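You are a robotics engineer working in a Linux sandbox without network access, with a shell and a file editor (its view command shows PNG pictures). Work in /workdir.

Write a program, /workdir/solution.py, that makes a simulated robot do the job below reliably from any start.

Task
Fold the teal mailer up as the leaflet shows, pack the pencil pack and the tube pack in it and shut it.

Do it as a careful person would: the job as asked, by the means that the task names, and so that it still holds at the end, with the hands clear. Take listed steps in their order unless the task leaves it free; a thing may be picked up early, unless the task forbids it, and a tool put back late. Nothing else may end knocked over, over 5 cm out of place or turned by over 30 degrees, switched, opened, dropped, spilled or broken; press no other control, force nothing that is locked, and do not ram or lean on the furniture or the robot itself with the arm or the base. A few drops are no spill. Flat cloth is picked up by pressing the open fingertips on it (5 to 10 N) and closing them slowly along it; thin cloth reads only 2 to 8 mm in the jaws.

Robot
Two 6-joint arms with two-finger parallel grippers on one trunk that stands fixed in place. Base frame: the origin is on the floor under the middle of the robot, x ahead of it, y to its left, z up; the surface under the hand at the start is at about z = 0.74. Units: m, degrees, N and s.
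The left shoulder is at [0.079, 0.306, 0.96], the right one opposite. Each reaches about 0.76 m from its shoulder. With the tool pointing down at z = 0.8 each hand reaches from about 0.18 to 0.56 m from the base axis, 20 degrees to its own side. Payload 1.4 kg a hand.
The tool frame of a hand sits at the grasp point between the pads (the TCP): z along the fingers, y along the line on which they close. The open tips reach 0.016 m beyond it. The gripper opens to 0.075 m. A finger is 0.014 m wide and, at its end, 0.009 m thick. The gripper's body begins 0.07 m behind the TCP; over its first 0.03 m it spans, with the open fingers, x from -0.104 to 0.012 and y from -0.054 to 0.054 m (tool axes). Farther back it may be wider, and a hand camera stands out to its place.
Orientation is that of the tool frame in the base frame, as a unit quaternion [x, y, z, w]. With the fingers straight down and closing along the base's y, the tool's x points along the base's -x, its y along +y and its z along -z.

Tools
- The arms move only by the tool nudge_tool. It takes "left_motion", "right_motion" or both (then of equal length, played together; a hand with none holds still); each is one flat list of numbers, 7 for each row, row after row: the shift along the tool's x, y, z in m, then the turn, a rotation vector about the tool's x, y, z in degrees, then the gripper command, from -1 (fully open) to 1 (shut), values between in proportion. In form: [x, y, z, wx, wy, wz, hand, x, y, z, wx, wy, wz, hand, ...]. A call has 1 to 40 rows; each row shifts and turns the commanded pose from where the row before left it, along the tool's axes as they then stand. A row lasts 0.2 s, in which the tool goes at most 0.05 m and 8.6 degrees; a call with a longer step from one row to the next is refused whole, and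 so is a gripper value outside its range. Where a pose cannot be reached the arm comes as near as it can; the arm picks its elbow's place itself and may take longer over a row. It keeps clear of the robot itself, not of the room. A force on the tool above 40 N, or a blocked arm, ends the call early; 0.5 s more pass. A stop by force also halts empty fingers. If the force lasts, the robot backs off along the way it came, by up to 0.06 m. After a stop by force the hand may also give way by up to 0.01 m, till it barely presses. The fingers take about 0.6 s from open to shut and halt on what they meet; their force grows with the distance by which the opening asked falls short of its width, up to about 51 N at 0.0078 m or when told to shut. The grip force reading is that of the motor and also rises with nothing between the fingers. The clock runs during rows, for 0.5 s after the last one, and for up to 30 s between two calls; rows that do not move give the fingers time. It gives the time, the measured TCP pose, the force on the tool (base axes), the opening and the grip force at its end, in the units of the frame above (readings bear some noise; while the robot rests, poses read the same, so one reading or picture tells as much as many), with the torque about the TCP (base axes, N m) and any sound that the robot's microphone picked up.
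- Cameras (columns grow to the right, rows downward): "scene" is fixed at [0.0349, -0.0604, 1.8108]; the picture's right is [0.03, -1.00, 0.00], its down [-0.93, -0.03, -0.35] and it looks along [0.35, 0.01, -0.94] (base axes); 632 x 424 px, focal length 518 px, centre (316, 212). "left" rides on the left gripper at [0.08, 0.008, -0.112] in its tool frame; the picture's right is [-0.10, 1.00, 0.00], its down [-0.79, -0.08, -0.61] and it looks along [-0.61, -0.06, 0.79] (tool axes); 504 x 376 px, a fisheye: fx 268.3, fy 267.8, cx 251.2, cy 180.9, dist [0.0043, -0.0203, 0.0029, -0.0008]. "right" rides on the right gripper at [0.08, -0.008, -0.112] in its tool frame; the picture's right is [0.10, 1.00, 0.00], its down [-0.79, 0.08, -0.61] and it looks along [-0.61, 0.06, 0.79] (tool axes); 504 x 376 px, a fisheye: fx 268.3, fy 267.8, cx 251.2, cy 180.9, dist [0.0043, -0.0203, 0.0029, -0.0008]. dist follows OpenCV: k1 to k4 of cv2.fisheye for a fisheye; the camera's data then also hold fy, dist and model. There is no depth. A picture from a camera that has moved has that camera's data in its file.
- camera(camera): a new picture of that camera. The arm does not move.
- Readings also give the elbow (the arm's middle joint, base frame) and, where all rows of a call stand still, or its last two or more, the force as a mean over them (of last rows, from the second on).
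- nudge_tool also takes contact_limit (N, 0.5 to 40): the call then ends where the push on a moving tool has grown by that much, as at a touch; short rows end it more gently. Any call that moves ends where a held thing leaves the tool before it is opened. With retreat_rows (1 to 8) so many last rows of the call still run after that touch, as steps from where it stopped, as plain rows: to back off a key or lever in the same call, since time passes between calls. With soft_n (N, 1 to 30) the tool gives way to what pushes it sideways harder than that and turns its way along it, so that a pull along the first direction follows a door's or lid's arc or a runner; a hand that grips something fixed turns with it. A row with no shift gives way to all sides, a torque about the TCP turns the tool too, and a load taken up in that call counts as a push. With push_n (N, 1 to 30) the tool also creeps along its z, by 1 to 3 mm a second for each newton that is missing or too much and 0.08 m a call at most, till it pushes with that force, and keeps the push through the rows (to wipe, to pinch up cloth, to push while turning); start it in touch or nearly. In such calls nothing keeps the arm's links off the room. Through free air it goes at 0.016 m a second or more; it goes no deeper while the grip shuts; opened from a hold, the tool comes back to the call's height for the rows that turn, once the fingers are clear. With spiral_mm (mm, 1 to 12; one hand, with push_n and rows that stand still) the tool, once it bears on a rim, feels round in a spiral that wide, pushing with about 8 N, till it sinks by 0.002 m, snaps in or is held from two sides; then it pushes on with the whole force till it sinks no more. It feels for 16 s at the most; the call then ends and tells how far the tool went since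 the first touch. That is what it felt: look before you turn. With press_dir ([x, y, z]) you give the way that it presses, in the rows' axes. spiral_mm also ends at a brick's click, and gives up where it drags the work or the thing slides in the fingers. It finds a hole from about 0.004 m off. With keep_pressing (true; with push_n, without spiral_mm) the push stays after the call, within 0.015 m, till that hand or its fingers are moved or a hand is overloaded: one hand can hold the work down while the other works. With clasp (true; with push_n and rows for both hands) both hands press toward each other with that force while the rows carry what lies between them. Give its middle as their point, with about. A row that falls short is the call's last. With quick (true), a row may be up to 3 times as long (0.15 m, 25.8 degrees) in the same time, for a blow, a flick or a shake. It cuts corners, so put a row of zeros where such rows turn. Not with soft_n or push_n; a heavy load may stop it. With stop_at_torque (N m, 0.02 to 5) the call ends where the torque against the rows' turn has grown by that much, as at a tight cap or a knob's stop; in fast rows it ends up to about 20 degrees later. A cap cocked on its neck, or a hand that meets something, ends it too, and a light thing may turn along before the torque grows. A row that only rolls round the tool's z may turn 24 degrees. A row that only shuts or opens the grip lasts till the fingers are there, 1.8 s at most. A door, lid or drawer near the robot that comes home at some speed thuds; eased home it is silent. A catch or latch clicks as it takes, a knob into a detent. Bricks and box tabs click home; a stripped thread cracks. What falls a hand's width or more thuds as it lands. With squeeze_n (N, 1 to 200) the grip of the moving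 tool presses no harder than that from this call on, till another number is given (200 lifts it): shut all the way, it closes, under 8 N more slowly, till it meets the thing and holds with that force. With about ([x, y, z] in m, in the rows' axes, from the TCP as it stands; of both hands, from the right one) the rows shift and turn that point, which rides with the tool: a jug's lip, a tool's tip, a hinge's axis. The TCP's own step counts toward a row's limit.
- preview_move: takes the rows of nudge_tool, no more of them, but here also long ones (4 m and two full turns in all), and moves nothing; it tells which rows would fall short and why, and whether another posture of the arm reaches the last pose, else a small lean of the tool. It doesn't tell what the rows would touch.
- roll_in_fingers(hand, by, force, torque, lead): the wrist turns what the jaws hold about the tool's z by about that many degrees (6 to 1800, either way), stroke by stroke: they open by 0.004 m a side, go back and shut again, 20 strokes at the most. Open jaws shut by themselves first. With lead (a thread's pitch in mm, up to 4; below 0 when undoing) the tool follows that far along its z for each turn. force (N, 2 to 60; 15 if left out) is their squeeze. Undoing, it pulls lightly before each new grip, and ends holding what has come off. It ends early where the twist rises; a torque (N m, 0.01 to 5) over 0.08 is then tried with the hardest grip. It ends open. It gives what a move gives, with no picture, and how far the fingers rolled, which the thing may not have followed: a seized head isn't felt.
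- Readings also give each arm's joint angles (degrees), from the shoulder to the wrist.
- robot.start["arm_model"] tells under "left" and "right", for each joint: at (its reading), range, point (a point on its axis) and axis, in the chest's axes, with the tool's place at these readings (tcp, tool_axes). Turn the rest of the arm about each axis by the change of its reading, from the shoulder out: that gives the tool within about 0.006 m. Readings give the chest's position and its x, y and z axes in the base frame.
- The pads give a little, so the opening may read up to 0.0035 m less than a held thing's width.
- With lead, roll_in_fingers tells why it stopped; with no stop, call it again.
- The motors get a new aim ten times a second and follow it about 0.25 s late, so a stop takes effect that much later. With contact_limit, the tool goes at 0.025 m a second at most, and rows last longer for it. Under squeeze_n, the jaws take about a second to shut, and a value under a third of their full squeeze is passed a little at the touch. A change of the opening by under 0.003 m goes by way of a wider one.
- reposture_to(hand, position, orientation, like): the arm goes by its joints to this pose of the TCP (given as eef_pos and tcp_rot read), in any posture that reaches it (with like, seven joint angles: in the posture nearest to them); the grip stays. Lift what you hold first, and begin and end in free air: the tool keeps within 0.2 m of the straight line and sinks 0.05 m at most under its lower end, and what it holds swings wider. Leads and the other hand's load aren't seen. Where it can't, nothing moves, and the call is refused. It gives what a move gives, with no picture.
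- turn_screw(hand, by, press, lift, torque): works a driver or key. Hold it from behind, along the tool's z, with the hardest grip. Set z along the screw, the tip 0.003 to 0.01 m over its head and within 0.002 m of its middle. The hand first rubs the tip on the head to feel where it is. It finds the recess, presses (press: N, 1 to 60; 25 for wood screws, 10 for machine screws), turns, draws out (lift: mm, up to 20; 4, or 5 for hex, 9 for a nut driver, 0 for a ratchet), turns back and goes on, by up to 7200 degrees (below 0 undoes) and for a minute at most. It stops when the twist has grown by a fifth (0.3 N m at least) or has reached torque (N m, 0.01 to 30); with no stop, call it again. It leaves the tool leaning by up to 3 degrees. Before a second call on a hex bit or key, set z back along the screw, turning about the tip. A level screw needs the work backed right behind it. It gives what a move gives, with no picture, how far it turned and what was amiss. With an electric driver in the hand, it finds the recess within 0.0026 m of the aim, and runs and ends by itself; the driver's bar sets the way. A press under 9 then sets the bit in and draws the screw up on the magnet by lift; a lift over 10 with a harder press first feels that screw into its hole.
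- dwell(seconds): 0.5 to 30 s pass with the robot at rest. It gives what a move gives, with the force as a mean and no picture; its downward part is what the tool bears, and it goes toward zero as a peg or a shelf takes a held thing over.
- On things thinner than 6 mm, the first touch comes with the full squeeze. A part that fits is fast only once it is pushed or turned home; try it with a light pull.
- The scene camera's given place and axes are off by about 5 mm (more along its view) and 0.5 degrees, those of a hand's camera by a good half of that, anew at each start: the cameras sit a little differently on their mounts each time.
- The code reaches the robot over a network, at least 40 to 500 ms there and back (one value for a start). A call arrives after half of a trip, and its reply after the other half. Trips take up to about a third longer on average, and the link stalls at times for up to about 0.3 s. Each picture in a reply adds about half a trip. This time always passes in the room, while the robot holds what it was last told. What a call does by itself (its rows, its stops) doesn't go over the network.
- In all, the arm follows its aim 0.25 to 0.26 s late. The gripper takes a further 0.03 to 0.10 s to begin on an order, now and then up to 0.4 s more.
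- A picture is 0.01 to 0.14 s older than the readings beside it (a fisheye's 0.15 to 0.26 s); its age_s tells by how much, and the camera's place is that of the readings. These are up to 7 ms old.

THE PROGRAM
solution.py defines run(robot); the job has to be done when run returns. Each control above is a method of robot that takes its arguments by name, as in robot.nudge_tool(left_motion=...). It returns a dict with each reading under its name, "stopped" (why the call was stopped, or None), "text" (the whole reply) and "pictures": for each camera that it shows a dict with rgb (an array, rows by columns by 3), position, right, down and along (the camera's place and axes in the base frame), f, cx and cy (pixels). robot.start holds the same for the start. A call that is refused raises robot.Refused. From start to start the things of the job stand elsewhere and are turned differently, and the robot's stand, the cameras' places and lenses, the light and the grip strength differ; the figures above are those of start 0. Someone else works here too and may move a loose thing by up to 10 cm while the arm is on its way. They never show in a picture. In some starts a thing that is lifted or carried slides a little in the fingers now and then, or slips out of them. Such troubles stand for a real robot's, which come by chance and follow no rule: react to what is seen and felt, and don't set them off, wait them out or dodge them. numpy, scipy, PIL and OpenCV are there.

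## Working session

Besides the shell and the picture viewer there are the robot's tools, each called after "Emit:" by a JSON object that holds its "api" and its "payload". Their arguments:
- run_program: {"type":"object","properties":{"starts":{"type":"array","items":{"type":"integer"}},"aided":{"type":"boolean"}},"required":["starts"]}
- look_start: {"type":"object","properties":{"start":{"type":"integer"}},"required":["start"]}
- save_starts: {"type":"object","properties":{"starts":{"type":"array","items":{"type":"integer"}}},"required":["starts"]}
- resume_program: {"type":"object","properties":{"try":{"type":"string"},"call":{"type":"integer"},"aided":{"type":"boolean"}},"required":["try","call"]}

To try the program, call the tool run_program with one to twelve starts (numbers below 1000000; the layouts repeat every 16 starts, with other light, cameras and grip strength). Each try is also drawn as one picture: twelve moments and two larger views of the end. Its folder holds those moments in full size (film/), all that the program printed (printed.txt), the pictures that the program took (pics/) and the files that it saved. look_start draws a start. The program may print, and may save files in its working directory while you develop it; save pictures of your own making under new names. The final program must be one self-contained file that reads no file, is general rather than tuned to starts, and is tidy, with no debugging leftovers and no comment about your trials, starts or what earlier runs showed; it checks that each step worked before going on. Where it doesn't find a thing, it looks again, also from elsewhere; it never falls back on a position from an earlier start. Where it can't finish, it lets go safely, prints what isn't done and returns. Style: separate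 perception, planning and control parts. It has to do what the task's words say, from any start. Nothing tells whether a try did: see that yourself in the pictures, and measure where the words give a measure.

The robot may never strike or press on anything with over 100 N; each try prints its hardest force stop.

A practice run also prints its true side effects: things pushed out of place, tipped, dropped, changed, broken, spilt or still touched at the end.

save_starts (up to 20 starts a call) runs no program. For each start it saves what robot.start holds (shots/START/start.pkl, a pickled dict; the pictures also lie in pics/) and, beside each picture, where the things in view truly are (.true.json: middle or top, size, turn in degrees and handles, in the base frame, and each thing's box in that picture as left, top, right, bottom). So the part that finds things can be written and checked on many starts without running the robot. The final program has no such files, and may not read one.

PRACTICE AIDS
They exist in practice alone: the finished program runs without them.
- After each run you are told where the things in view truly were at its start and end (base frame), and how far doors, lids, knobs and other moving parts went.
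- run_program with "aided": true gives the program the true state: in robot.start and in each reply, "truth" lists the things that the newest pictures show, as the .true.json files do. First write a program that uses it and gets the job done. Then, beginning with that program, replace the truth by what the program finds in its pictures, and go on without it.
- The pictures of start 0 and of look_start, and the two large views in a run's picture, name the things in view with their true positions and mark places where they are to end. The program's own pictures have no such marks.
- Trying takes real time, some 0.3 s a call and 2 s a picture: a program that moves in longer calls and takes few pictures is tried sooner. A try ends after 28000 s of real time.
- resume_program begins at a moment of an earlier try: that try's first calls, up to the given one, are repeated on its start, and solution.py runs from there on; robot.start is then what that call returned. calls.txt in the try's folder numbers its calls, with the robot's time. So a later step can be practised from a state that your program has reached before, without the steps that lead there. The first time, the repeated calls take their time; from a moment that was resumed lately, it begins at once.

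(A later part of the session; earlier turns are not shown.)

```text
truly, parts that move: teal mailer left wall top turns from 90 (shut) to 0 (open) degrees: -0 at the start, -0.1 to 98.8 on the way, 89.2 at the end; teal mailer right wall top turns from 90 (shut) to 0 (open) degrees: -0 at the start, -0.1 to 98.8 on the way, 85.1 at the end; teal mailer left inner wall turns from 90 (shut) to 0 (open) degrees: -0 at the start, -0.1 to 110.1 on the way, 90 at the end; teal mailer left outer wall turns from 90 (shut) to 0 (open) degrees: -0 at the start, -0 to 90.5 on the way, 89.5 at the end; teal mailer right outer wall turns from 90 (shut) to 0 (open) degrees: -0 at the start, -0 to 90.5 on the way, 89.5 at the end; teal mailer right inner wall turns from 90 (shut) to 0 (open) degrees: -0 at the start, -0.1 to 110 on the way, 94.1 at the end; teal mailer right front ear turns from 90 (shut) to 0 (open) degrees: -0 at the start, -11.8 to 171.7 on the way, 89.4 at the end; teal mailer left front ear turns from 90 (shut) to 0 (open) degrees: -0 at the start, -11.8 to 171.7 on the way, 89.4 at the end
call 47 tip_up:23<pinch [282 -98 -85] tuck=40 pen[420 361 748 0 0] tub[405 -462 748 1 0]
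Setback while trying to stand the front wall: stopped in row 5 (right hand): the arm was blocked (hand on something outside); the commanded pose is now the measured one
END 0@0 1@4 2@114 3@138 4@194 5@239 6@252 7@265 n 320 t949 wall1866 [395 37 -76] back=91* be+=90* be-=90 front=89 fe+=89 fe-=89 in+=94* in-=90 lid=91 out+=90 out-=90 top+=85 top-=89 tuck=88 wing+=96* wing-=103 pen[2 0 11 1 0]in tub[9 3 28 -0 0]in

start 41: the program ran to its end; ended at 949 s after 335 calls; force stops 0; side effects: none; picture: runs/082_start41/film.png
truly, at the start (base frame, m): teal mailer middle [0.497, 0.101, 0.741], turned -133.0 degrees; pencil pack middle [0.546, 0.373, 0.748], turned 124.0 degrees; teal mailer inside top [0.5, 0.098, 0.743], turned -133.0 degrees; tube pack middle [0.508, -0.16, 0.748], turned -11.0 degrees
truly, at the end (base frame, m): teal mailer middle [0.405, 0.042, 0.741], turned -87.0 degrees; pencil pack middle [0.407, 0.037, 0.751], turned 93.0 degrees; teal mailer inside top [0.409, 0.042, 0.743], turned -87.0 degrees; tube pack middle [0.406, 0.039, 0.768], turned 94.0 degrees; teal mailer left wall top middle [0.401, 0.127, 0.8], turned to 84.3 degrees (shut 90.0, open 0.0); teal mailer left outer wall middle [0.4, 0.13, 0.771], turned to 89.5 degrees (shut 90.0, open 0.0); teal mailer left inner wall middle [0.401, 0.123, 0.772], turned to 94.9 degrees (shut 90.0, open 0.0); teal mailer left lid wing middle [0.402, 0.114, 0.778], turned to 103.3 degrees (shut 90.0, open 0.0); teal mailer right wall top middle [0.41, -0.043, 0.8], turned to 87.2 degrees (shut 90.0, open 0.0); teal mailer lid middle [0.405, 0.042, 0.798], turned to 90.2 degrees (shut 90.0, open 0.0); teal mailer right outer wall middle [0.41, -0.046, 0.771],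 turned to 89.5 degrees (shut 90.0, open 0.0); teal mailer tuck flap middle [0.356, 0.039, 0.771], turned to 89.4 degrees (shut 90.0, open 0.0); teal mailer front wall middle [0.353, 0.039, 0.77], turned to 89.1 degrees (shut 90.0, open 0.0); teal mailer right inner wall middle [0.41, -0.039, 0.772], turned to 92.1 degrees (shut 90.0, open 0.0); teal mailer right lid wing middle [0.41, -0.033, 0.777], turned to 96.1 degrees (shut 90.0, open 0.0); teal mailer back wall middle [0.456, 0.045, 0.771], turned to 91.3 degrees (shut 90.0, open 0.0)
truly, parts that move: teal mailer front wall turns from 90 (shut) to 0 (open) degrees: 0 at the start, -0.3 to 140.5 on the way, 89.1 at the end; teal mailer right front ear turns from 90 (shut) to 0 (open) degrees: -0 at the start, -4 to 171.3 on the way, 89.4 at the end; teal mailer left front ear turns from 90 (shut) to 0 (open) degrees: -0 at the start, -5.8 to 171.5 on the way, 89.4 at the end; teal mailer right inner wall turns from 90 (shut) to 0 (open) degrees: -0 at the start, -0.1 to 106.2 on the way, 92.1 at the end; teal mailer right outer wall turns from 90 (shut) to 0 (open) degrees: -0 at the start, -0.7 to 90.5 on the way, 89.5 at the end; teal mailer right wall top turns from 90 (shut) to 0 (open) degrees: -0 at the start, -0 to 98.8 on the way, 87.2 at the end; teal mailer left outer wall turns from 90 (shut) to 0 (open) degrees: -0 at the start, -0 to 90.5 on the way, 89.5 at the end; teal mailer right back ear turns from 90 (shut) to 0 (open) degrees: 0 at the start, -78.8 to 172 on the way, 89.5 at the end
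call 237 take:27<stow [373 14 -88] back=86 be+=89* be-=89 front=90* fe+=89* fe-=89 in+=92* in-=95 lid=-41 out+=90* out-=90 top+=87 top-=84 tuck=12 pen[619 395 748 121 0] tub[420 -456 748 1 0]
Setback while trying to put the pencil pack in: the pencil pack is not in the jaws
END 0@0 1@4 2@82 3@128 4@186 5@231 6@267 7@280 n 335 t949 wall1888 [405 42 -87] back=91* be+=90* be-=90 front=89 fe+=89 fe-=89 in+=92* in-=95 lid=90 out+=90 out-=90 top+=87 top-=84 tuck=89 wing+=96* wing-=103 pen[5 2 11 -0 0]in tub[3 1 28 1 0]in

start 43: the program ran to its end; ended at 777 s after 288 calls; force stops 1, the hardest at 40 N; side effects: none; picture: runs/082_start43/film.png
truly, at the start (base frame, m): teal mailer middle [0.42, -0.096, 0.741], turned -115.0 degrees; pencil pack middle [0.562, 0.269, 0.748], turned -137.0 degrees; teal mailer inside top [0.424, -0.098, 0.743], turned -115.0 degrees; tube pack middle [0.618, -0.369, 0.748], turned 166.0 degrees; teal mailer left front ear middle [0.395, 0.035, 0.741], turned to -0.0 degrees (shut 90.0, open 0.0); teal mailer front wall middle [0.348, -0.062, 0.741], turned to 0.0 degrees (shut 90.0, open 0.0); teal mailer left outer wall middle [0.47, 0.01, 0.741], turned to -0.0 degrees (shut 90.0, open 0.0); teal mailer left wall top middle [0.484, 0.039, 0.741], turned to -0.0 degrees (shut 90.0, open 0.0); teal mailer left inner wall middle [0.498, 0.068, 0.741], turned to -0.0 degrees (shut 90.0, open 0.0); teal mailer left back ear middle [0.538, -0.033, 0.741], turned to 0.0 degrees (shut 90.0, open 0.0); teal mailer right front ear middle [0.303, -0.159, 0.741], turned to -0.0 degrees (shut 90.0, open 0.0); teal mailer back wall middle [0.493, -0.131, 0.741], turned to -0.0 degrees (shut 90.0, open 0.0); teal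 mailer right outer wall middle [0.37, -0.202, 0.741], turned to -0.0 degrees (shut 90.0, open 0.0); teal mailer right inner wall middle [0.343, -0.26, 0.741], turned to -0.0 degrees (shut 90.0, open 0.0); teal mailer right wall top middle [0.356, -0.232, 0.741], turned to -0.0 degrees (shut 90.0, open 0.0); teal mailer left lid wing middle [0.607, -0.076, 0.741], turned to 0.0 degrees (shut 90.0, open 0.0)
truly, at the end (base frame, m): teal mailer middle [0.413, 0.029, 0.741], turned -84.0 degrees; pencil pack middle [0.412, 0.027, 0.751], turned 95.0 degrees; teal mailer inside top [0.417, 0.029, 0.743], turned -84.0 degrees; tube pack middle [0.417, 0.016, 0.768], turned -85.0 degrees; teal mailer left wall top middle [0.405, 0.114, 0.8], turned to 86.9 degrees (shut 90.0, open 0.0); teal mailer left outer wall middle [0.404, 0.117, 0.771], turned to 89.5 degrees (shut 90.0, open 0.0); teal mailer left inner wall middle [0.405, 0.11, 0.772], turned to 92.4 degrees (shut 90.0, open 0.0); teal mailer left lid wing middle [0.407, 0.101, 0.777], turned to 103.3 degrees (shut 90.0, open 0.0); teal mailer right wall top middle [0.421, -0.056, 0.799], turned to 93.7 degrees (shut 90.0, open 0.0); teal mailer right outer wall middle [0.422, -0.059, 0.771], turned to 89.5 degrees (shut 90.0, open 0.0); teal mailer right inner wall middle [0.421, -0.052, 0.771], turned to 85.6 degrees (shut 90.0, open 0.0); teal mailer lid middle [0.413, 0.029, 0.797], turned to 91.3 degrees (shut 90.0, open 0.0); teal mailer front wall middle [0.361, 0.024, 0.77], turned to 89.1 degrees (shut 90.0, open 0.0); teal mailer tuck flap middle [0.364, 0.024, 0.769], turned to 88.3 degrees (shut 90.0, open 0.0); teal mailer back wall middle [0.464, 0.034, 0.771], turned to 91.3 degrees (shut 90.0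, open 0.0)
truly, parts that move: teal mailer left front ear turns from 90 (shut) to 0 (open) degrees: -0 at the start, -9.8 to 172 on the way, 89.4 at the end; teal mailer front wall turns from 90 (shut) to 0 (open) degrees: 0 at the start, 0 to 142.5 on the way, 89.1 at the end; teal mailer left outer wall turns from 90 (shut) to 0 (open) degrees: -0 at the start, -0 to 90.4 on the way, 89.5 at the end; teal mailer left wall top turns from 90 (shut) to 0 (open) degrees: -0 at the start, -0.1 to 98.1 on the way, 86.9 at the end; teal mailer left inner wall turns from 90 (shut) to 0 (open) degrees: -0 at the start, -0.1 to 109.8 on the way, 92.4 at the end; teal mailer left back ear turns from 90 (shut) to 0 (open) degrees: 0 at the start, -78.8 to 170.6 on the way, 89.5 at the end; teal mailer right front ear turns from 90 (shut) to 0 (open) degrees: -0 at the start, -9.8 to 171.8 on the way, 89.4 at the end; teal mailer back wall turns from 90 (shut) to 0 (open) degrees: -0 at the start, -0.1 to 163.3 on the way, 91.3 at the end
END 0@0 1@4 2@56 3@104 4@162 5@207 6@220 7@233 n 288 t777 wall1685 [413 29 -84] back=91* be+=90* be-=90 front=89* fe+=89 fe-=89 in+=86 in-=92 lid=91 out+=90 out-=90 top+=94 top-=87 tuck=88* wing+=96 wing-=103 pen[2 -1 11 -1 0]in tub[13 3 28 -1 0]in

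start 44: the program ran to its end; ended at 780 s after 279 calls; force stops 0; side effects: none; picture: runs/082_start44/film.png
truly, at the start (base frame, m): teal mailer middle [0.364, -0.069, 0.741], turned -70.0 degrees; pencil pack middle [0.457, 0.299, 0.748], turned 68.0 degrees; teal mailer inside top [0.367, -0.068, 0.743], turned -70.0 degrees; tube pack middle [0.619, -0.341, 0.748], turned -15.0 degrees; teal mailer left inner wall middle [0.302, 0.101, 0.741], turned to -0.0 degrees (shut 90.0, open 0.0); teal mailer left wall top middle [0.313, 0.072, 0.741], turned to -0.0 degrees (shut 90.0, open 0.0); teal mailer left outer wall middle [0.324, 0.041, 0.741], turned to -0.0 degrees (shut 90.0, open 0.0); teal mailer left back ear middle [0.401, 0.059, 0.741], turned to 0.0 degrees (shut 90.0, open 0.0); teal mailer left front ear middle [0.253, 0.005, 0.741], turned to -0.0 degrees (shut 90.0, open 0.0); teal mailer left lid wing middle [0.48, 0.078, 0.741], turned to 0.0 degrees (shut 90.0, open 0.0); teal mailer back wall middle [0.44, -0.042, 0.741], turned to -0.0 degrees (shut 90.0, open 0.0); teal mailer front wall middle [0.288, -0.097, 0.741], turned to 0.0 degrees (shut 90.0, open 0.0); teal mailer lid middle [0.514, -0.015, 0.741], turned to -0.0 degrees (shut 90.0, open 0.0); teal mailer tuck flap middle [0.584, 0.011, 0.741], turned to -0.0 degrees (shut 90.0, open 0.0); teal mailer right back ear middle [0.475, -0.143, 0.741], turned to 0.0 degrees (shut 90.0, open 0.0); teal mailer right front ear middle [0.326, -0.197, 0.741], turned to -0.0 degrees (shut 90.0, open 0.0)
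truly, at the end (base frame, m): teal mailer middle [0.394, 0.044, 0.741], turned -79.0 degrees; pencil pack middle [0.392, 0.041, 0.751], turned -78.0 degrees; teal mailer inside top [0.398, 0.045, 0.743], turned -79.0 degrees; tube pack middle [0.393, 0.035, 0.768], turned 101.0 degrees; teal mailer left wall top middle [0.377, 0.128, 0.8], turned to 83.6 degrees (shut 90.0, open 0.0); teal mailer left outer wall middle [0.377, 0.131, 0.771], turned to 89.5 degrees (shut 90.0, open 0.0); teal mailer left inner wall middle [0.378, 0.124, 0.772], turned to 95.6 degrees (shut 90.0, open 0.0); teal mailer left lid wing middle [0.381, 0.115, 0.777], turned to 103.3 degrees (shut 90.0, open 0.0); teal mailer right wall top middle [0.411, -0.039, 0.8], turned to 82.1 degrees (shut 90.0, open 0.0); teal mailer lid middle [0.394, 0.044, 0.797], turned to 91.2 degrees (shut 90.0, open 0.0); teal mailer right inner wall middle [0.41, -0.036, 0.772], turned to 97.1 degrees (shut 90.0, open 0.0); teal mailer front wall middle [0.343, 0.034, 0.77], turned to 89.1 degrees (shut 90.0, open 0.0); teal mailer tuck flap middle [0.346, 0.034, 0.77], turned to 88.4 degrees (shut 90.0, open 0.0); teal mailer back wall middle [0.444, 0.054, 0.771], turned to 91.3 degrees (shut 90.0, open 0.0)
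truly, parts that move: teal mailer left inner wall turns from 90 (shut) to 0 (open) degrees: -0 at the start, -0 to 109.1 on the way, 95.6 at the end; teal mailer left wall top turns from 90 (shut) to 0 (open) degrees: -0 at the start, -0.1 to 97.8 on the way, 83.6 at the end; teal mailer left outer wall turns from 90 (shut) to 0 (open) degrees: -0 at the start, -0 to 90.5 on the way, 89.5 at the end; teal mailer left back ear turns from 90 (shut) to 0 (open) degrees: 0 at the start, -76.9 to 170.5 on the way, 89.5 at the end; teal mailer left front ear turns from 90 (shut) to 0 (open) degrees: -0 at the start, -11.3 to 172 on the way, 89.4 at the end; teal mailer left lid wing turns from 90 (shut) to 0 (open) degrees: 0 at the start, 0 to 172 on the way, 103.3 at the end; teal mailer back wall turns from 90 (shut) to 0 (open) degrees: -0 at the start, -0.1 to 162.9 on the way, 91.3 at the end; teal mailer front wall turns from 90 (shut) to 0 (open) degrees: 0 at the start, 0 to 143.8 on the way, 89.1 at the end
END 0@0 1@7 2@59 3@95 4@153 5@198 6@211 7@224 n 279 t780 wall1743 [394 44 -79] back=91* be+=90* be-=90 front=89* fe+=89 fe-=89 in+=97 in-=96 lid=91 out+=90 out-=90 top+=82 top-=84 tuck=88* wing+=95 wing-=103 pen[3 -3 11 1 0]in tub[9 -3 28 -0 0]in

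start 47: the program ran to its end; ended at 866 s after 342 calls; force stops 3, the hardest at 40 N; side effects: none; picture: runs/082_start47/film.png
truly, at the start (base frame, m): teal mailer middle [0.437, -0.029, 0.741], turned 108.0 degrees; pencil pack middle [0.243, 0.261, 0.748], turned 123.0 degrees; teal mailer inside top [0.433, -0.03, 0.743], turned 108.0 degrees; tube pack middle [0.362, -0.258, 0.748], turned 140.0 degrees; teal mailer right inner wall middle [0.381, 0.144, 0.741], turned to -0.0 degrees (shut 90.0, open 0.0); teal mailer left lid wing middle [0.315, -0.171, 0.741], turned to 0.0 degrees (shut 90.0, open 0.0); teal mailer right wall top middle [0.39, 0.114, 0.741], turned to -0.0 degrees (shut 90.0, open 0.0); teal mailer left back ear middle [0.395, -0.155, 0.741], turned to 0.0 degrees (shut 90.0, open 0.0); teal mailer right outer wall middle [0.4, 0.083, 0.741], turned to -0.0 degrees (shut 90.0, open 0.0); teal mailer right back ear middle [0.328, 0.049, 0.741], turned to 0.0 degrees (shut 90.0, open 0.0); teal mailer right front ear middle [0.479, 0.098, 0.741], turned to -0.0 degrees (shut 90.0, open 0.0); teal mailer lid middle [0.285, -0.078, 0.741], turned to -0.0 degrees (shut 90.0, open 0.0); teal mailer left wall top middle [0.483, -0.171, 0.741], turned to -0.0 degrees (shut 90.0, open 0.0); teal mailer left outer wall middle [0.473, -0.14, 0.741], turned to -0.0 degrees (shut 90.0, open 0.0); teal mailer back wall middle [0.36, -0.054, 0.741], turned to -0.0 degrees (shut 90.0, open 0.0); teal mailer left inner wall middle [0.493, -0.201, 0.741], turned to -0.0 degrees (shut 90.0, open 0.0)
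truly, at the end (base frame, m): teal mailer middle [0.392, 0.042, 0.741], turned -80.0 degrees; pencil pack middle [0.39, 0.042, 0.751], turned 100.0 degrees; teal mailer inside top [0.396, 0.043, 0.743], turned -80.0 degrees; tube pack middle [0.393, 0.035, 0.768], turned -79.0 degrees; teal mailer left wall top middle [0.377, 0.126, 0.799], turned to 93.4 degrees (shut 90.0, open 0.0); teal mailer left outer wall middle [0.376, 0.129, 0.771], turned to 89.5 degrees (shut 90.0, open 0.0); teal mailer left inner wall middle [0.378, 0.122, 0.771], turned to 85.9 degrees (shut 90.0, open 0.0); teal mailer left lid wing middle [0.38, 0.113, 0.778], turned to 103.3 degrees (shut 90.0, open 0.0); teal mailer right wall top middle [0.408, -0.042, 0.799], turned to 93.6 degrees (shut 90.0, open 0.0); teal mailer lid middle [0.392, 0.042, 0.798], turned to 90.0 degrees (shut 90.0, open 0.0); teal mailer right outer wall middle [0.408, -0.045, 0.771], turned to 89.5 degrees (shut 90.0, open 0.0); teal mailer tuck flap middle [0.344, 0.033, 0.772], turned to 89.6 degrees (shut 90.0, open 0.0); teal mailer front wall middle [0.341, 0.033, 0.77], turned to 89.1 degrees (shut 90.0, open 0.0); teal mailer right inner wall middle [0.407, -0.038, 0.771], turned to 85.7 degrees (shut 90.0, open 0.0); teal mailer back wall middle [0.442, 0.051, 0.771], turned to 91.3 degrees (shut 90.0, open 0.0)
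truly, parts that move: teal mailer right inner wall turns from 90 (shut) to 0 (open) degrees: -0 at the start, -0.1 to 108.2 on the way, 85.7 at the end; teal mailer left lid wing turns from 90 (shut) to 0 (open) degrees: 0 at the start, 0 to 172 on the way, 103.3 at the end; teal mailer right wall top turns from 90 (shut) to 0 (open) degrees: -0 at the start, -0.2 to 98.1 on the way, 93.6 at the end; teal mailer left back ear turns from 90 (shut) to 0 (open) degrees: 0 at the start, -78.8 to 170 on the way, 89.5 at the end; teal mailer right outer wall turns from 90 (shut) to 0 (open) degrees: -0 at the start, -0 to 90.5 on the way, 89.5 at the end; teal mailer right back ear turns from 90 (shut) to 0 (open) degrees: 0 at the start, -78.8 to 172 on the way, 89.5 at the end; teal mailer right front ear turns from 90 (shut) to 0 (open) degrees: -0 at the start, -10.2 to 169.2 on the way, 89.4 at the end; teal mailer lid turns from 90 (shut) to 0 (open) degrees: -0 at the start, -79.3 to 90.3 on the way, 90 at the end
END 0@0 1@4 2@110 3@158 4@216 5@261 6@274 7@287 n 342 t866 wall1827 [392 42 -80] back=91* be+=90* be-=90 front=89 fe+=89 fe-=89 in+=86* in-=86 lid=90 out+=90 out-=90 top+=94 top-=93 tuck=90 wing+=95* wing-=103 pen[-0 -2 11 -0 0]in tub[7 -0 28 1 0]in

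start 32: the program ran to its end; ended at 946 s after 332 calls; force stops 0; side effects: none; picture: runs/082_start32/film.png
truly, at the start (base frame, m): teal mailer middle [0.343, -0.154, 0.741], turned -101.0 degrees; pencil pack middle [0.491, 0.234, 0.748], turned 89.0 degrees; teal mailer inside top [0.347, -0.155, 0.743], turned -101.0 degrees; tube pack middle [0.56, -0.453, 0.748], turned -72.0 degrees; teal mailer right inner wall middle [0.307, -0.332, 0.741], turned to -0.0 degrees (shut 90.0, open 0.0); teal mailer right wall top middle [0.313, -0.301, 0.741], turned to -0.0 degrees (shut 90.0, open 0.0); teal mailer right outer wall middle [0.32, -0.269, 0.741], turned to -0.0 degrees (shut 90.0, open 0.0); teal mailer right front ear middle [0.244, -0.244, 0.741], turned to -0.0 degrees (shut 90.0, open 0.0); teal mailer right back ear middle [0.399, -0.275, 0.741], turned to 0.0 degrees (shut 90.0, open 0.0); teal mailer left inner wall middle [0.379, 0.024, 0.741], turned to -0.0 degrees (shut 90.0, open 0.0); teal mailer right lid wing middle [0.48, -0.282, 0.741], turned to 0.0 degrees (shut 90.0, open 0.0)
truly, at the end (base frame, m): teal mailer middle [0.401, 0.039, 0.741], turned -83.0 degrees; pencil pack middle [0.4, 0.036, 0.751], turned 97.0 degrees; teal mailer inside top [0.405, 0.039, 0.743], turned -83.0 degrees; tube pack middle [0.4, 0.025, 0.768], turned 99.0 degrees; teal mailer left wall top middle [0.391, 0.124, 0.8], turned to 84.6 degrees (shut 90.0, open 0.0); teal mailer left outer wall middle [0.391, 0.127, 0.771], turned to 89.5 degrees (shut 90.0, open 0.0); teal mailer left inner wall middle [0.391, 0.12, 0.772], turned to 94.6 degrees (shut 90.0, open 0.0); teal mailer left lid wing middle [0.393,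 0.111, 0.777], turned to 103.3 degrees (shut 90.0, open 0.0); teal mailer right wall top middle [0.411, -0.046, 0.799], turned to 92.5 degrees (shut 90.0, open 0.0); teal mailer right outer wall middle [0.411, -0.049, 0.771], turned to 89.5 degrees (shut 90.0, open 0.0); teal mailer right inner wall middle [0.41, -0.042, 0.771], turned to 86.8 degrees (shut 90.0, open 0.0); teal mailer lid middle [0.401, 0.039, 0.798], turned to 90.5 degrees (shut 90.0, open 0.0); teal mailer right lid wing middle [0.41, -0.035, 0.777], turned to 96.2 degrees (shut 90.0, open 0.0); teal mailer tuck flap middle [0.352, 0.033, 0.771], turned to 89.1 degrees (shut 90.0, open 0.0); teal mailer front wall middle [0.349, 0.033, 0.77], turned to 89.1 degrees (shut 90.0, open 0.0); teal mailer back wall middle [0.451, 0.045, 0.771], turned to 91.3 degrees (shut 90.0, open 0.0)
truly, parts that move: teal mailer right inner wall turns from 90 (shut) to 0 (open) degrees: -0 at the start, -0.1 to 107.2 on the way, 86.8 at the end; teal mailer right wall top turns from 90 (shut) to 0 (open) degrees: -0 at the start, -0.2 to 95.4 on the way, 92.5 at the end; teal mailer right outer wall turns from 90 (shut) to 0 (open) degrees: -0 at the start, -0 to 90.5 on the way, 89.5 at the end; teal mailer right front ear turns from 90 (shut) to 0 (open) degrees: -0 at the start, -9.7 to 166.3 on the way, 89.4 at the end; teal mailer right back ear turns from 90 (shut) to 0 (open) degrees: 0 at the start, -78.8 to 172 on the way, 89.5 at the end; teal mailer left inner wall turns from 90 (shut) to 0 (open) degrees: -0 at the start, -0.1 to 110.2 on the way, 94.6 at the end; teal mailer right lid wing turns from 90 (shut) to 0 (open) degrees: 0 at the start, 0 to 172 on the way, 96.2 at the end; teal mailer front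 wall turns from 90 (shut) to 0 (open) degrees: 0 at the start, 0 to 142.3 on the way, 89.1 at the end
call 25 tip_up:23<pinch [340 -154 -102] tuck=6 pen[412 366 748 -179 0] tub[560 -453 748 -72 0]
Setback while trying to stand the front wall: stopped in row 5 (right hand): the arm was blocked (hand on something outside); the commanded pose is now the measured one
call 56 tip_up:23<pinch [299 -142 -104] tuck=35 pen[412 366 748 -179 0] tub[560 -453 748 -72 0]
Setback while trying to stand the front wall: stopped in row 5 (right hand): the arm was blocked (hand on something outside); the commanded pose is now the measured one
END 0@0 1@4 2@123 3@147 4@205 5@250 6@263 7@277 n 332 t946 wall1968 [401 39 -83] back=91* be+=90* be-=90 front=89* fe+=89* fe-=89 in+=87 in-=95 lid=90 out+=90 out-=90 top+=92 top-=85 tuck=89 wing+=96 wing-=103 pen[3 -1 11 -0 0]in tub[14 -3 28 2 0]in

start 36: the program ran to its end; ended at 852 s after 313 calls; force stops 0; side effects: none; picture: runs/082_start36/film.png
truly, at the start (base frame, m): teal mailer middle [0.532, -0.037, 0.741], turned 60.0 degrees; pencil pack middle [0.551, 0.3, 0.748], turned 153.0 degrees; teal mailer inside top [0.528, -0.036, 0.743], turned 60.0 degrees; tube pack middle [0.566, -0.289, 0.748], turned 9.0 degrees; teal mailer left inner wall middle [0.441, -0.195, 0.741], turned to -0.0 degrees (shut 90.0, open 0.0); teal mailer left wall top middle [0.457, -0.167, 0.741], turned to -0.0 degrees (shut 90.0, open 0.0); teal mailer right lid wing middle [0.442, 0.127, 0.741], turned to 0.0 degrees (shut 90.0, open 0.0)
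truly, at the end (base frame, m): teal mailer middle [0.397, 0.037, 0.741], turned -79.0 degrees; pencil pack middle [0.4, 0.034, 0.751], turned 101.0 degrees; teal mailer inside top [0.401, 0.038, 0.743], turned -79.0 degrees; tube pack middle [0.396, 0.032, 0.768], turned 100.0 degrees; teal mailer left wall top middle [0.381, 0.121, 0.8], turned to 86.4 degrees (shut 90.0, open 0.0); teal mailer left outer wall middle [0.38, 0.124, 0.771], turned to 89.5 degrees (shut 90.0, open 0.0); teal mailer left lid wing middle [0.383, 0.108, 0.779], turned to 103.3 degrees (shut 90.0, open 0.0); teal mailer right wall top middle [0.413, -0.046, 0.8], turned to 81.4 degrees (shut 90.0, open 0.0); teal mailer lid middle [0.397, 0.037, 0.799], turned to 89.0 degrees (shut 90.0, open 0.0); teal mailer right outer wall middle [0.414, -0.049, 0.771], turned to 89.6 degrees (shut 90.0, open 0.0); teal mailer right inner wall middle [0.413, -0.042, 0.772], turned to 97.8 degrees (shut 90.0, open 0.0); teal mailer tuck flap middle [0.349, 0.028, 0.773], turned to 90.6 degrees (shut 90.0, open 0.0); teal mailer front wall middle [0.346, 0.027, 0.77], turned to 89.1 degrees (shut 90.0, open 0.0); teal mailer back wall middle [0.447, 0.047, 0.771], turned to 91.3 degrees (shut 90.0, open 0.0)
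truly, parts that move: teal mailer left inner wall turns from 90 (shut) to 0 (open) degrees: -0 at the start, -0.1 to 109.5 on the way, 92.9 at the end; teal mailer left wall top turns from 90 (shut) to 0 (open) degrees: -0 at the start, -0.1 to 98.4 on the way, 86.4 at the end; teal mailer right lid wing turns from 90 (shut) to 0 (open) degrees: 0 at the start, -0.1 to 172 on the way, 95.4 at the end; teal mailer tuck flap turns from 90 (shut) to 0 (open) degrees: -0 at the start, -0.5 to 120.6 on the way, 90.6 at the end; teal mailer left back ear turns from 90 (shut) to 0 (open) degrees: 0 at the start, -78.8 to 172 on the way, 89.5 at the end; teal mailer left outer wall turns from 90 (shut) to 0 (open) degrees: -0 at the start, -0 to 90.5 on the way, 89.5 at the end; teal mailer left lid wing turns from 90 (shut) to 0 (open) degrees: 0 at the start, 0 to 172 on the way, 103.3 at the end; teal mailer lid turns from 90 (shut) to 0 (open) degrees: -0 at the start, -82.1 to 89.1 on the way, 89 at the end
call 27 bend:2<release [477 -78 61] lid=3 tuck=56 pen[551 300 748 153 0] tub[566 -289 748 9 0]
Setback while trying to stand the front wall: the left hand fell short: row 1 (row 1: the arm would meet the robot's body; short by 0.009 m and 1.0 degrees)
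END 0@0 1@7 2@108 3@132 4@188 5@233 6@245 7@258 n 313 t852 wall1788 [397 37 -79] back=91* be+=90* be-=90 front=89* fe+=89 fe-=89 in+=98 in-=93 lid=89 out+=90 out-=90 top+=81 top-=86 tuck=91* wing+=95 wing-=103 pen[4 2 11 -0 0]in tub[5 -2 28 -1 0]in

start 45: the program ran to its end; ended at 1045 s after 390 calls; force stops 4, the hardest at 40 N; side effects: none; picture: runs/082_start45/film.png
truly, at the start (base frame, m): teal mailer middle [0.47, -0.169, 0.741], turned 135.0 degrees; pencil pack middle [0.485, 0.175, 0.748], turned -83.0 degrees; teal mailer inside top [0.467, -0.172, 0.743], turned 135.0 degrees; tube pack middle [0.61, -0.422, 0.748], turned -37.0 degrees; teal mailer tuck flap middle [0.304, -0.335, 0.741], turned to -0.0 degrees (shut 90.0, open 0.0); teal mailer left lid wing middle [0.426, -0.351, 0.741], turned to 0.0 degrees (shut 90.0, open 0.0); teal mailer lid middle [0.357, -0.282, 0.741], turned to -0.0 degrees (shut 90.0, open 0.0); teal mailer left back ear middle [0.49, -0.301, 0.741], turned to 0.0 degrees (shut 90.0, open 0.0); teal mailer right lid wing middle [0.287, -0.213, 0.741], turned to 0.0 degrees (shut 90.0, open 0.0)
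truly, at the end (base frame, m): teal mailer middle [0.388, 0.032, 0.741], turned -77.0 degrees; pencil pack middle [0.388, 0.027, 0.751], turned -77.0 degrees; teal mailer inside top [0.392, 0.033, 0.743], turned -77.0 degrees; tube pack middle [0.392, 0.021, 0.768], turned 104.0 degrees; teal mailer left wall top middle [0.368, 0.115, 0.799], turned to 92.7 degrees (shut 90.0, open 0.0); teal mailer left outer wall middle [0.367, 0.118, 0.771], turned to 89.5 degrees (shut 90.0, open 0.0); teal mailer left inner wall middle [0.369, 0.111, 0.771], turned to 86.6 degrees (shut 90.0, open 0.0); teal mailer left lid wing middle [0.372, 0.102, 0.777], turned to 103.3 degrees (shut 90.0, open 0.0); teal mailer right wall top middle [0.408, -0.051, 0.799], turned to 93.7 degrees (shut 90.0, open 0.0); teal mailer right outer wall middle [0.409, -0.054, 0.771], turned to 89.5 degrees (shut 90.0, open 0.0); teal mailer lid middle [0.388, 0.032, 0.797], turned to 91.0 degrees (shut 90.0, open 0.0); teal mailer right inner wall middle [0.407, -0.047, 0.771], turned to 85.6 degrees (shut 90.0, open 0.0); teal mailer tuck flap middle [0.34, 0.02, 0.77], turned to 88.6 degrees (shut 90.0, open 0.0); teal mailer front wall middle [0.337, 0.02, 0.77], turned to 89.1 degrees (shut 90.0, open 0.0); teal mailer back wall middle [0.437, 0.044, 0.771], turned to 91.3 degrees (shut 90.0, open 0.0)
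truly, parts that move: teal mailer tuck flap turns from 90 (shut) to 0 (open) degrees: -0 at the start, -0.3 to 128.2 on the way, 88.6 at the end; teal mailer left lid wing turns from 90 (shut) to 0 (open) degrees: 0 at the start, 0 to 172 on the way, 103.3 at the end; teal mailer lid turns from 90 (shut) to 0 (open) degrees: -0 at the start, -76.2 to 91.4 on the way, 91 at the end; teal mailer left back ear turns from 90 (shut) to 0 (open) degrees: 0 at the start, -78.7 to 172 on the way, 89.5 at the end; teal mailer right lid wing turns from 90 (shut) to 0 (open) degrees: 0 at the start, -0.3 to 172 on the way, 96.6 at the end; teal mailer back wall turns from 90 (shut) to 0 (open) degrees: -0 at the start, -0.4 to 163.2 on the way, 91.3 at the end; teal mailer right back ear turns from 90 (shut) to 0 (open) degrees: 0 at the start, -78.7 to 170.8 on the way, 89.5 at the end; teal mailer right outer wall turns from 90 (shut) to 0 (open) degrees: -0 at the start, -0.1 to 90.5 on the way, 89.5 at the end
call 83 tip_up:23<pinch [491 -160 136] front=40 pen[417 355 748 0 0] tub[610 -422 748 -37 0]
Setback while trying to stand the front wall: stopped in row 5 (right hand): the arm was blocked (hand on something outside); the commanded pose is now the measured one
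call 173 clamp:11<crease_back [394 -40 -179] front=60 fe+=-5 fe-=-5 tuck=50 pen[417 355 748 0 0] tub[610 -422 748 -37 0]
Setback while trying to stand the back wall: stopped in row 4 (left hand): the force on the tool passed its limit at 40 N (the readings are from after the stop); the commanded pose is now the measured one
END 0@0 1@4 2@110 3@206 4@264 5@309 6@322 7@335 n 390 t1045 wall1956 [388 32 -77] back=91* be+=90* be-=90 front=89* fe+=89 fe-=89 in+=86 in-=87 lid=91 out+=90 out-=90 top+=94 top-=93 tuck=89* wing+=97 wing-=103 pen[5 -1 11 -0 0]in tub[12 1 28 1 0]in

start 37: the program ran to its end; ended at 1165 s after 381 calls; force stops 0; side effects: mailer flap is still touched; picture: runs/082_start37/film.png
truly, at the start (base frame, m): teal mailer middle [0.521, -0.236, 0.742], turned 157.0 degrees; pencil pack middle [0.375, 0.171, 0.748], turned 87.0 degrees; teal mailer inside top [0.519, -0.239, 0.743], turned 157.0 degrees; tube pack middle [0.605, -0.475, 0.748], turned 69.0 degrees; teal mailer right inner wall middle [0.354, -0.164, 0.742], turned to 0.0 degrees (shut 90.0, open 0.0); teal mailer right wall top middle [0.383, -0.177, 0.742], turned to 0.0 degrees (shut 90.0, open 0.0); teal mailer right front ear middle [0.453, -0.121, 0.742], turned to -0.0 degrees (shut 90.0, open 0.0); teal mailer right outer wall middle [0.413, -0.19, 0.742], turned to -0.0 degrees (shut 90.0, open 0.0); teal mailer tuck flap middle [0.428, -0.451, 0.742], turned to 0.0 degrees (shut 90.0, open 0.0); teal mailer right back ear middle [0.391, -0.266, 0.742], turned to -0.0 degrees (shut 90.0, open 0.0); teal mailer right lid wing middle [0.368, -0.344, 0.742], turned to -0.0 degrees (shut 90.0, open 0.0); teal mailer front wall middle [0.552, -0.162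, 0.742], turned to 0.0 degrees (shut 90.0, open 0.0); teal mailer lid middle [0.458, -0.382, 0.742], turned to -0.1 degrees (shut 90.0, open 0.0); teal mailer back wall middle [0.489, -0.31, 0.742], turned to -0.0 degrees (shut 90.0, open 0.0); teal mailer left lid wing middle [0.548, -0.421, 0.742], turned to -0.0 degrees (shut 90.0, open 0.0)
truly, at the end (base frame, m): teal mailer middle [0.599, 0.006, 0.741], turned -96.0 degrees; pencil pack middle [0.588, 0.012, 0.751], turned 81.0 degrees; teal mailer inside top [0.603, 0.006, 0.743], turned -96.0 degrees; tube pack middle [0.587, 0.013, 0.768], turned 80.0 degrees; teal mailer tuck flap middle [0.547, 0.012, 0.828], turned to 80.8 degrees (shut 90.0, open 0.0); teal mailer left lid wing middle [0.603, 0.079, 0.806], turned to 103.2 degrees (shut 90.0, open 0.0); teal mailer front wall middle [0.548, 0.012, 0.77], turned to 90.6 degrees (shut 90.0, open 0.0); teal mailer left front ear middle [0.579, 0.095, 0.769], turned to 87.6 degrees (shut 90.0, open 0.0); teal mailer lid middle [0.606, 0.006, 0.824], turned to 59.3 degrees (shut 90.0, open 0.0); teal mailer left inner wall middle [0.61, 0.111, 0.804], turned to 64.1 degrees (shut 90.0, open 0.0); teal mailer left wall top middle [0.612, 0.135, 0.787], turned to 39.7 degrees (shut 90.0, open 0.0); teal mailer left outer wall middle [0.61, 0.115, 0.762], turned to 45.7 degrees (shut 90.0, open 0.0); teal mailer right lid wing middle [0.587, -0.068, 0.806], turned to 95.5 degrees (shut 90.0, open 0.0); teal mailer right wall top middle [0.59, -0.078, 0.8], turned to 87.9 degrees (shut 90.0, open 0.0); teal mailer right outer wall middle [0.59, -0.082, 0.771], turned to 89.5 degrees (shut 90.0, open 0.0); teal mailer leaflet middle [0.834, -0.222, 0.873],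 turned -97.0 degrees
truly, parts that move: teal mailer right inner wall turns from 90 (shut) to 0 (open) degrees: 0 at the start, -0.1 to 107.4 on the way, 91.4 at the end; teal mailer right wall top turns from 90 (shut) to 0 (open) degrees: 0 at the start, -0.1 to 97.8 on the way, 87.9 at the end; teal mailer right front ear turns from 90 (shut) to 0 (open) degrees: -0 at the start, -10.8 to 172 on the way, 89.4 at the end; teal mailer right outer wall turns from 90 (shut) to 0 (open) degrees: -0 at the start, -1.9 to 90.5 on the way, 89.5 at the end; teal mailer tuck flap turns from 90 (shut) to 0 (open) degrees: 0 at the start, -0.3 to 127.2 on the way, 80.8 at the end; teal mailer right back ear turns from 90 (shut) to 0 (open) degrees: -0 at the start, -78.8 to 169.6 on the way, 89.4 at the end; teal mailer right lid wing turns from 90 (shut) to 0 (open) degrees: -0 at the start, -0.3 to 172 on the way, 95.5 at the end; teal mailer front wall turns from 90 (shut) to 0 (open) degrees: 0 at the start, 0 to 143.2 on the way, 90.6 at the end
call 267 approach:8<hold_front [367 0 -88] back=86 be+=89* be-=87 front=86 fe+=89 fe-=88 in+=91 in-=64 lid=-42 out+=90* out-=52 top+=88 top-=52 tuck=14* pen[-2 -3 11 -0 0]in tub[-3 -4 28 -0 0]in
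Setback while trying to shut the lid: the left hand's camera does not find the mailer
call 317 choose:9<is_shut [432 31 -62] back=85 be+=89* be-=88* front=91 fe+=89 fe-=88 in+=91 in-=65 lid=26 out+=90 out-=46* top+=88 top-=40* tuck=69 wing+=96 wing-=103 pen[-3 -10 11 -3 0]in tub[-4 -10 28 -4 0]in
Setback while trying to shut the lid: the right hand's camera does not find the mailer
call 328 approach:8<hold_front [455 38 -68] back=90 be+=89* be-=88 front=91 fe+=89 fe-=88 in+=91* in-=65 lid=51 out+=90* out-=46 top+=88* top-=40 tuck=91 wing+=96 wing-=103 pen[-3 -11 11 -3 0]in tub[-4 -12 28 -4 0]in
Setback while trying to shut the lid: the left hand's camera does not find the mailer
call 348 approach:8<hold_front [517 17 -76] back=90 be+=89* be-=88 front=91 fe+=89 fe-=88 in+=91* in-=64 lid=28 out+=90* out-=46 top+=88* top-=40 tuck=69 wing+=96 wing-=103 pen[-5 -11 11 -3 0]in tub[-5 -12 28 -3 0]in
Setback while trying to shut the lid: the left hand's camera does not find the mailer
call 359 approach:8<hold_front [539 17 -81] back=91 be+=89* be-=88 front=91 fe+=89 fe-=88 in+=91* in-=64 lid=59 out+=90* out-=46 top+=88 top-=40 tuck=83 wing+=96* wing-=103 pen[-4 -12 11 -3 0]in tub[-5 -12 28 -4 0]in
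Setback while trying to shut the lid: the left hand's camera does not find the mailer
call 370 approach:8<hold_front [569 13 -89] back=91 be+=89* be-=88 front=91 fe+=89 fe-=88 in+=91* in-=64 lid=58 out+=90* out-=46 top+=88* top-=40 tuck=82 wing+=96 wing-=103 pen[-4 -11 11 -4 0]in tub[-5 -12 28 -5 0]in
Setback while trying to shut the lid: the left hand's camera does not find the mailer
call 381 approach:8<hold_front [599 6 -96] back=91 be+=89* be-=88 front=91 fe+=89 fe-=88 in+=91* in-=64 lid=59 out+=90* out-=46 top+=88* top-=40 tuck=81 wing+=96 wing-=103 pen[-5 -12 11 -3 0]in tub[-6 -13 28 -4 0]in
SETBACK the left hand's camera does not find the mailer
END 0@0 1@4 2@67 3@113 4@183 5@228 6@241 7@264 n 381 t1165 wall2389 [599 6 -96] back=91 be+=89* be-=88 front=91 fe+=89 fe-=88 in+=91* in-=64 lid=59 out+=90* out-=46 top+=88* top-=40 tuck=81 wing+=96 wing-=103 pen[-5 -12 11 -3 0]in tub[-6 -13 28 -4 0]in

start 34: the program ran to its end; ended at 852 s after 307 calls; force stops 1, the hardest at 40 N; side effects: none; picture: runs/082_start34/film.png
truly, at the start (base frame, m): teal mailer middle [0.414, -0.002, 0.741], turned 68.0 degrees; pencil pack middle [0.414, 0.299, 0.748], turned 69.0 degrees; teal mailer inside top [0.411, -0.001, 0.743], turned 68.0 degrees; tube pack middle [0.459, -0.219, 0.748], turned 69.0 degrees; teal mailer left inner wall middle [0.345, -0.17, 0.741], turned to -0.0 degrees (shut 90.0, open 0.0); teal mailer left wall top middle [0.357, -0.141, 0.741], turned to -0.0 degrees (shut 90.0, open 0.0); teal mailer left back ear middle [0.3, -0.071, 0.741], turned to 0.0 degrees (shut 90.0, open 0.0); teal mailer left outer wall middle [0.369, -0.111, 0.741], turned to -0.0 degrees (shut 90.0, open 0.0); teal mailer left lid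 wing middle [0.229, -0.032, 0.741], turned to 0.0 degrees (shut 90.0, open 0.0); teal mailer left front ear middle [0.446, -0.132, 0.741], turned to -0.0 degrees (shut 90.0, open 0.0); teal mailer back wall middle [0.34, 0.029, 0.741], turned to -0.0 degrees (shut 90.0, open 0.0); teal mailer lid middle [0.267, 0.059, 0.741], turned to -0.0 degrees (shut 90.0, open 0.0); teal mailer front wall middle [0.489, -0.033, 0.741], turned to 0.0 degrees (shut 90.0, open 0.0); teal mailer tuck flap middle [0.198, 0.087, 0.741], turned to -0.0 degrees (shut 90.0, open 0.0); teal mailer right back ear middle [0.382, 0.127, 0.741], turned to 0.0 degrees (shut 90.0, open 0.0); teal mailer right lid wing middle [0.304, 0.149, 0.741], turned to 0.0 degrees (shut 90.0, open 0.0)
truly, at the end (base frame, m): teal mailer middle [0.385, 0.044, 0.741], turned -84.0 degrees; pencil pack middle [0.383, 0.043, 0.751], turned -84.0 degrees; teal mailer inside top [0.389, 0.044, 0.743], turned -84.0 degrees; tube pack middle [0.386, 0.037, 0.768], turned 96.0 degrees; teal mailer left wall top middle [0.375, 0.128, 0.8], turned to 81.9 degrees (shut 90.0, open 0.0); teal mailer left outer wall middle [0.375, 0.132, 0.771], turned to 89.6 degrees (shut 90.0, open 0.0); teal mailer left inner wall middle [0.375, 0.125, 0.772], turned to 97.3 degrees (shut 90.0, open 0.0); teal mailer left lid wing middle [0.377, 0.115, 0.778], turned to 103.3 degrees (shut 90.0, open 0.0); teal mailer lid middle [0.385, 0.044, 0.798], turned to 90.0 degrees (shut 90.0, open 0.0); teal mailer right wall top middle [0.394, -0.041, 0.8], turned to 81.5 degrees (shut 90.0, open 0.0); teal mailer tuck flap middle [0.336, 0.038, 0.772], turned to 89.6 degrees (shut 90.0, open 0.0); teal mailer front wall middle [0.333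, 0.038, 0.77], turned to 89.1 degrees (shut 90.0, open 0.0); teal mailer right outer wall middle [0.394, -0.044, 0.771], turned to 89.6 degrees (shut 90.0, open 0.0); teal mailer right inner wall middle [0.394, -0.037, 0.772], turned to 97.7 degrees (shut 90.0, open 0.0); teal mailer back wall middle [0.435, 0.049, 0.771], turned to 91.3 degrees (shut 90.0, open 0.0)
truly, parts that move: teal mailer left inner wall turns from 90 (shut) to 0 (open) degrees: -0 at the start, -0.1 to 110.2 on the way, 97.3 at the end; teal mailer left wall top turns from 90 (shut) to 0 (open) degrees: -0 at the start, -0.1 to 99.1 on the way, 81.9 at the end; teal mailer left back ear turns from 90 (shut) to 0 (open) degrees: 0 at the start, -78.8 to 170.9 on the way, 89.5 at the end; teal mailer left outer wall turns from 90 (shut) to 0 (open) degrees: -0 at the start, -0 to 90.5 on the way, 89.6 at the end; teal mailer left lid wing turns from 90 (shut) to 0 (open) degrees: 0 at the start, 0 to 172 on the way, 103.3 at the end; teal mailer left front ear turns from 90 (shut) to 0 (open) degrees: -0 at the start, -11.1 to 171.4 on the way, 89.4 at the end; teal mailer back wall turns from 90 (shut) to 0 (open) degrees: -0 at the start, -0.1 to 163.4 on the way, 91.3 at the end; teal mailer lid turns from 90 (shut) to 0 (open) degrees: -0 at the start, -80 to 90 on the way, 90 at the end
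END 0@0 1@4 2@78 3@126 4@182 5@227 6@239 7@252 n 307 t852 wall1739 [385 44 -84] back=91* be+=90* be-=90 front=89 fe+=89 fe-=89 in+=98* in-=97 lid=90 out+=90 out-=90 top+=82 top-=82 tuck=90 wing+=96* wing-=103 pen[1 -2 11 -0 0]in tub[7 0 28 -0 0]in
```

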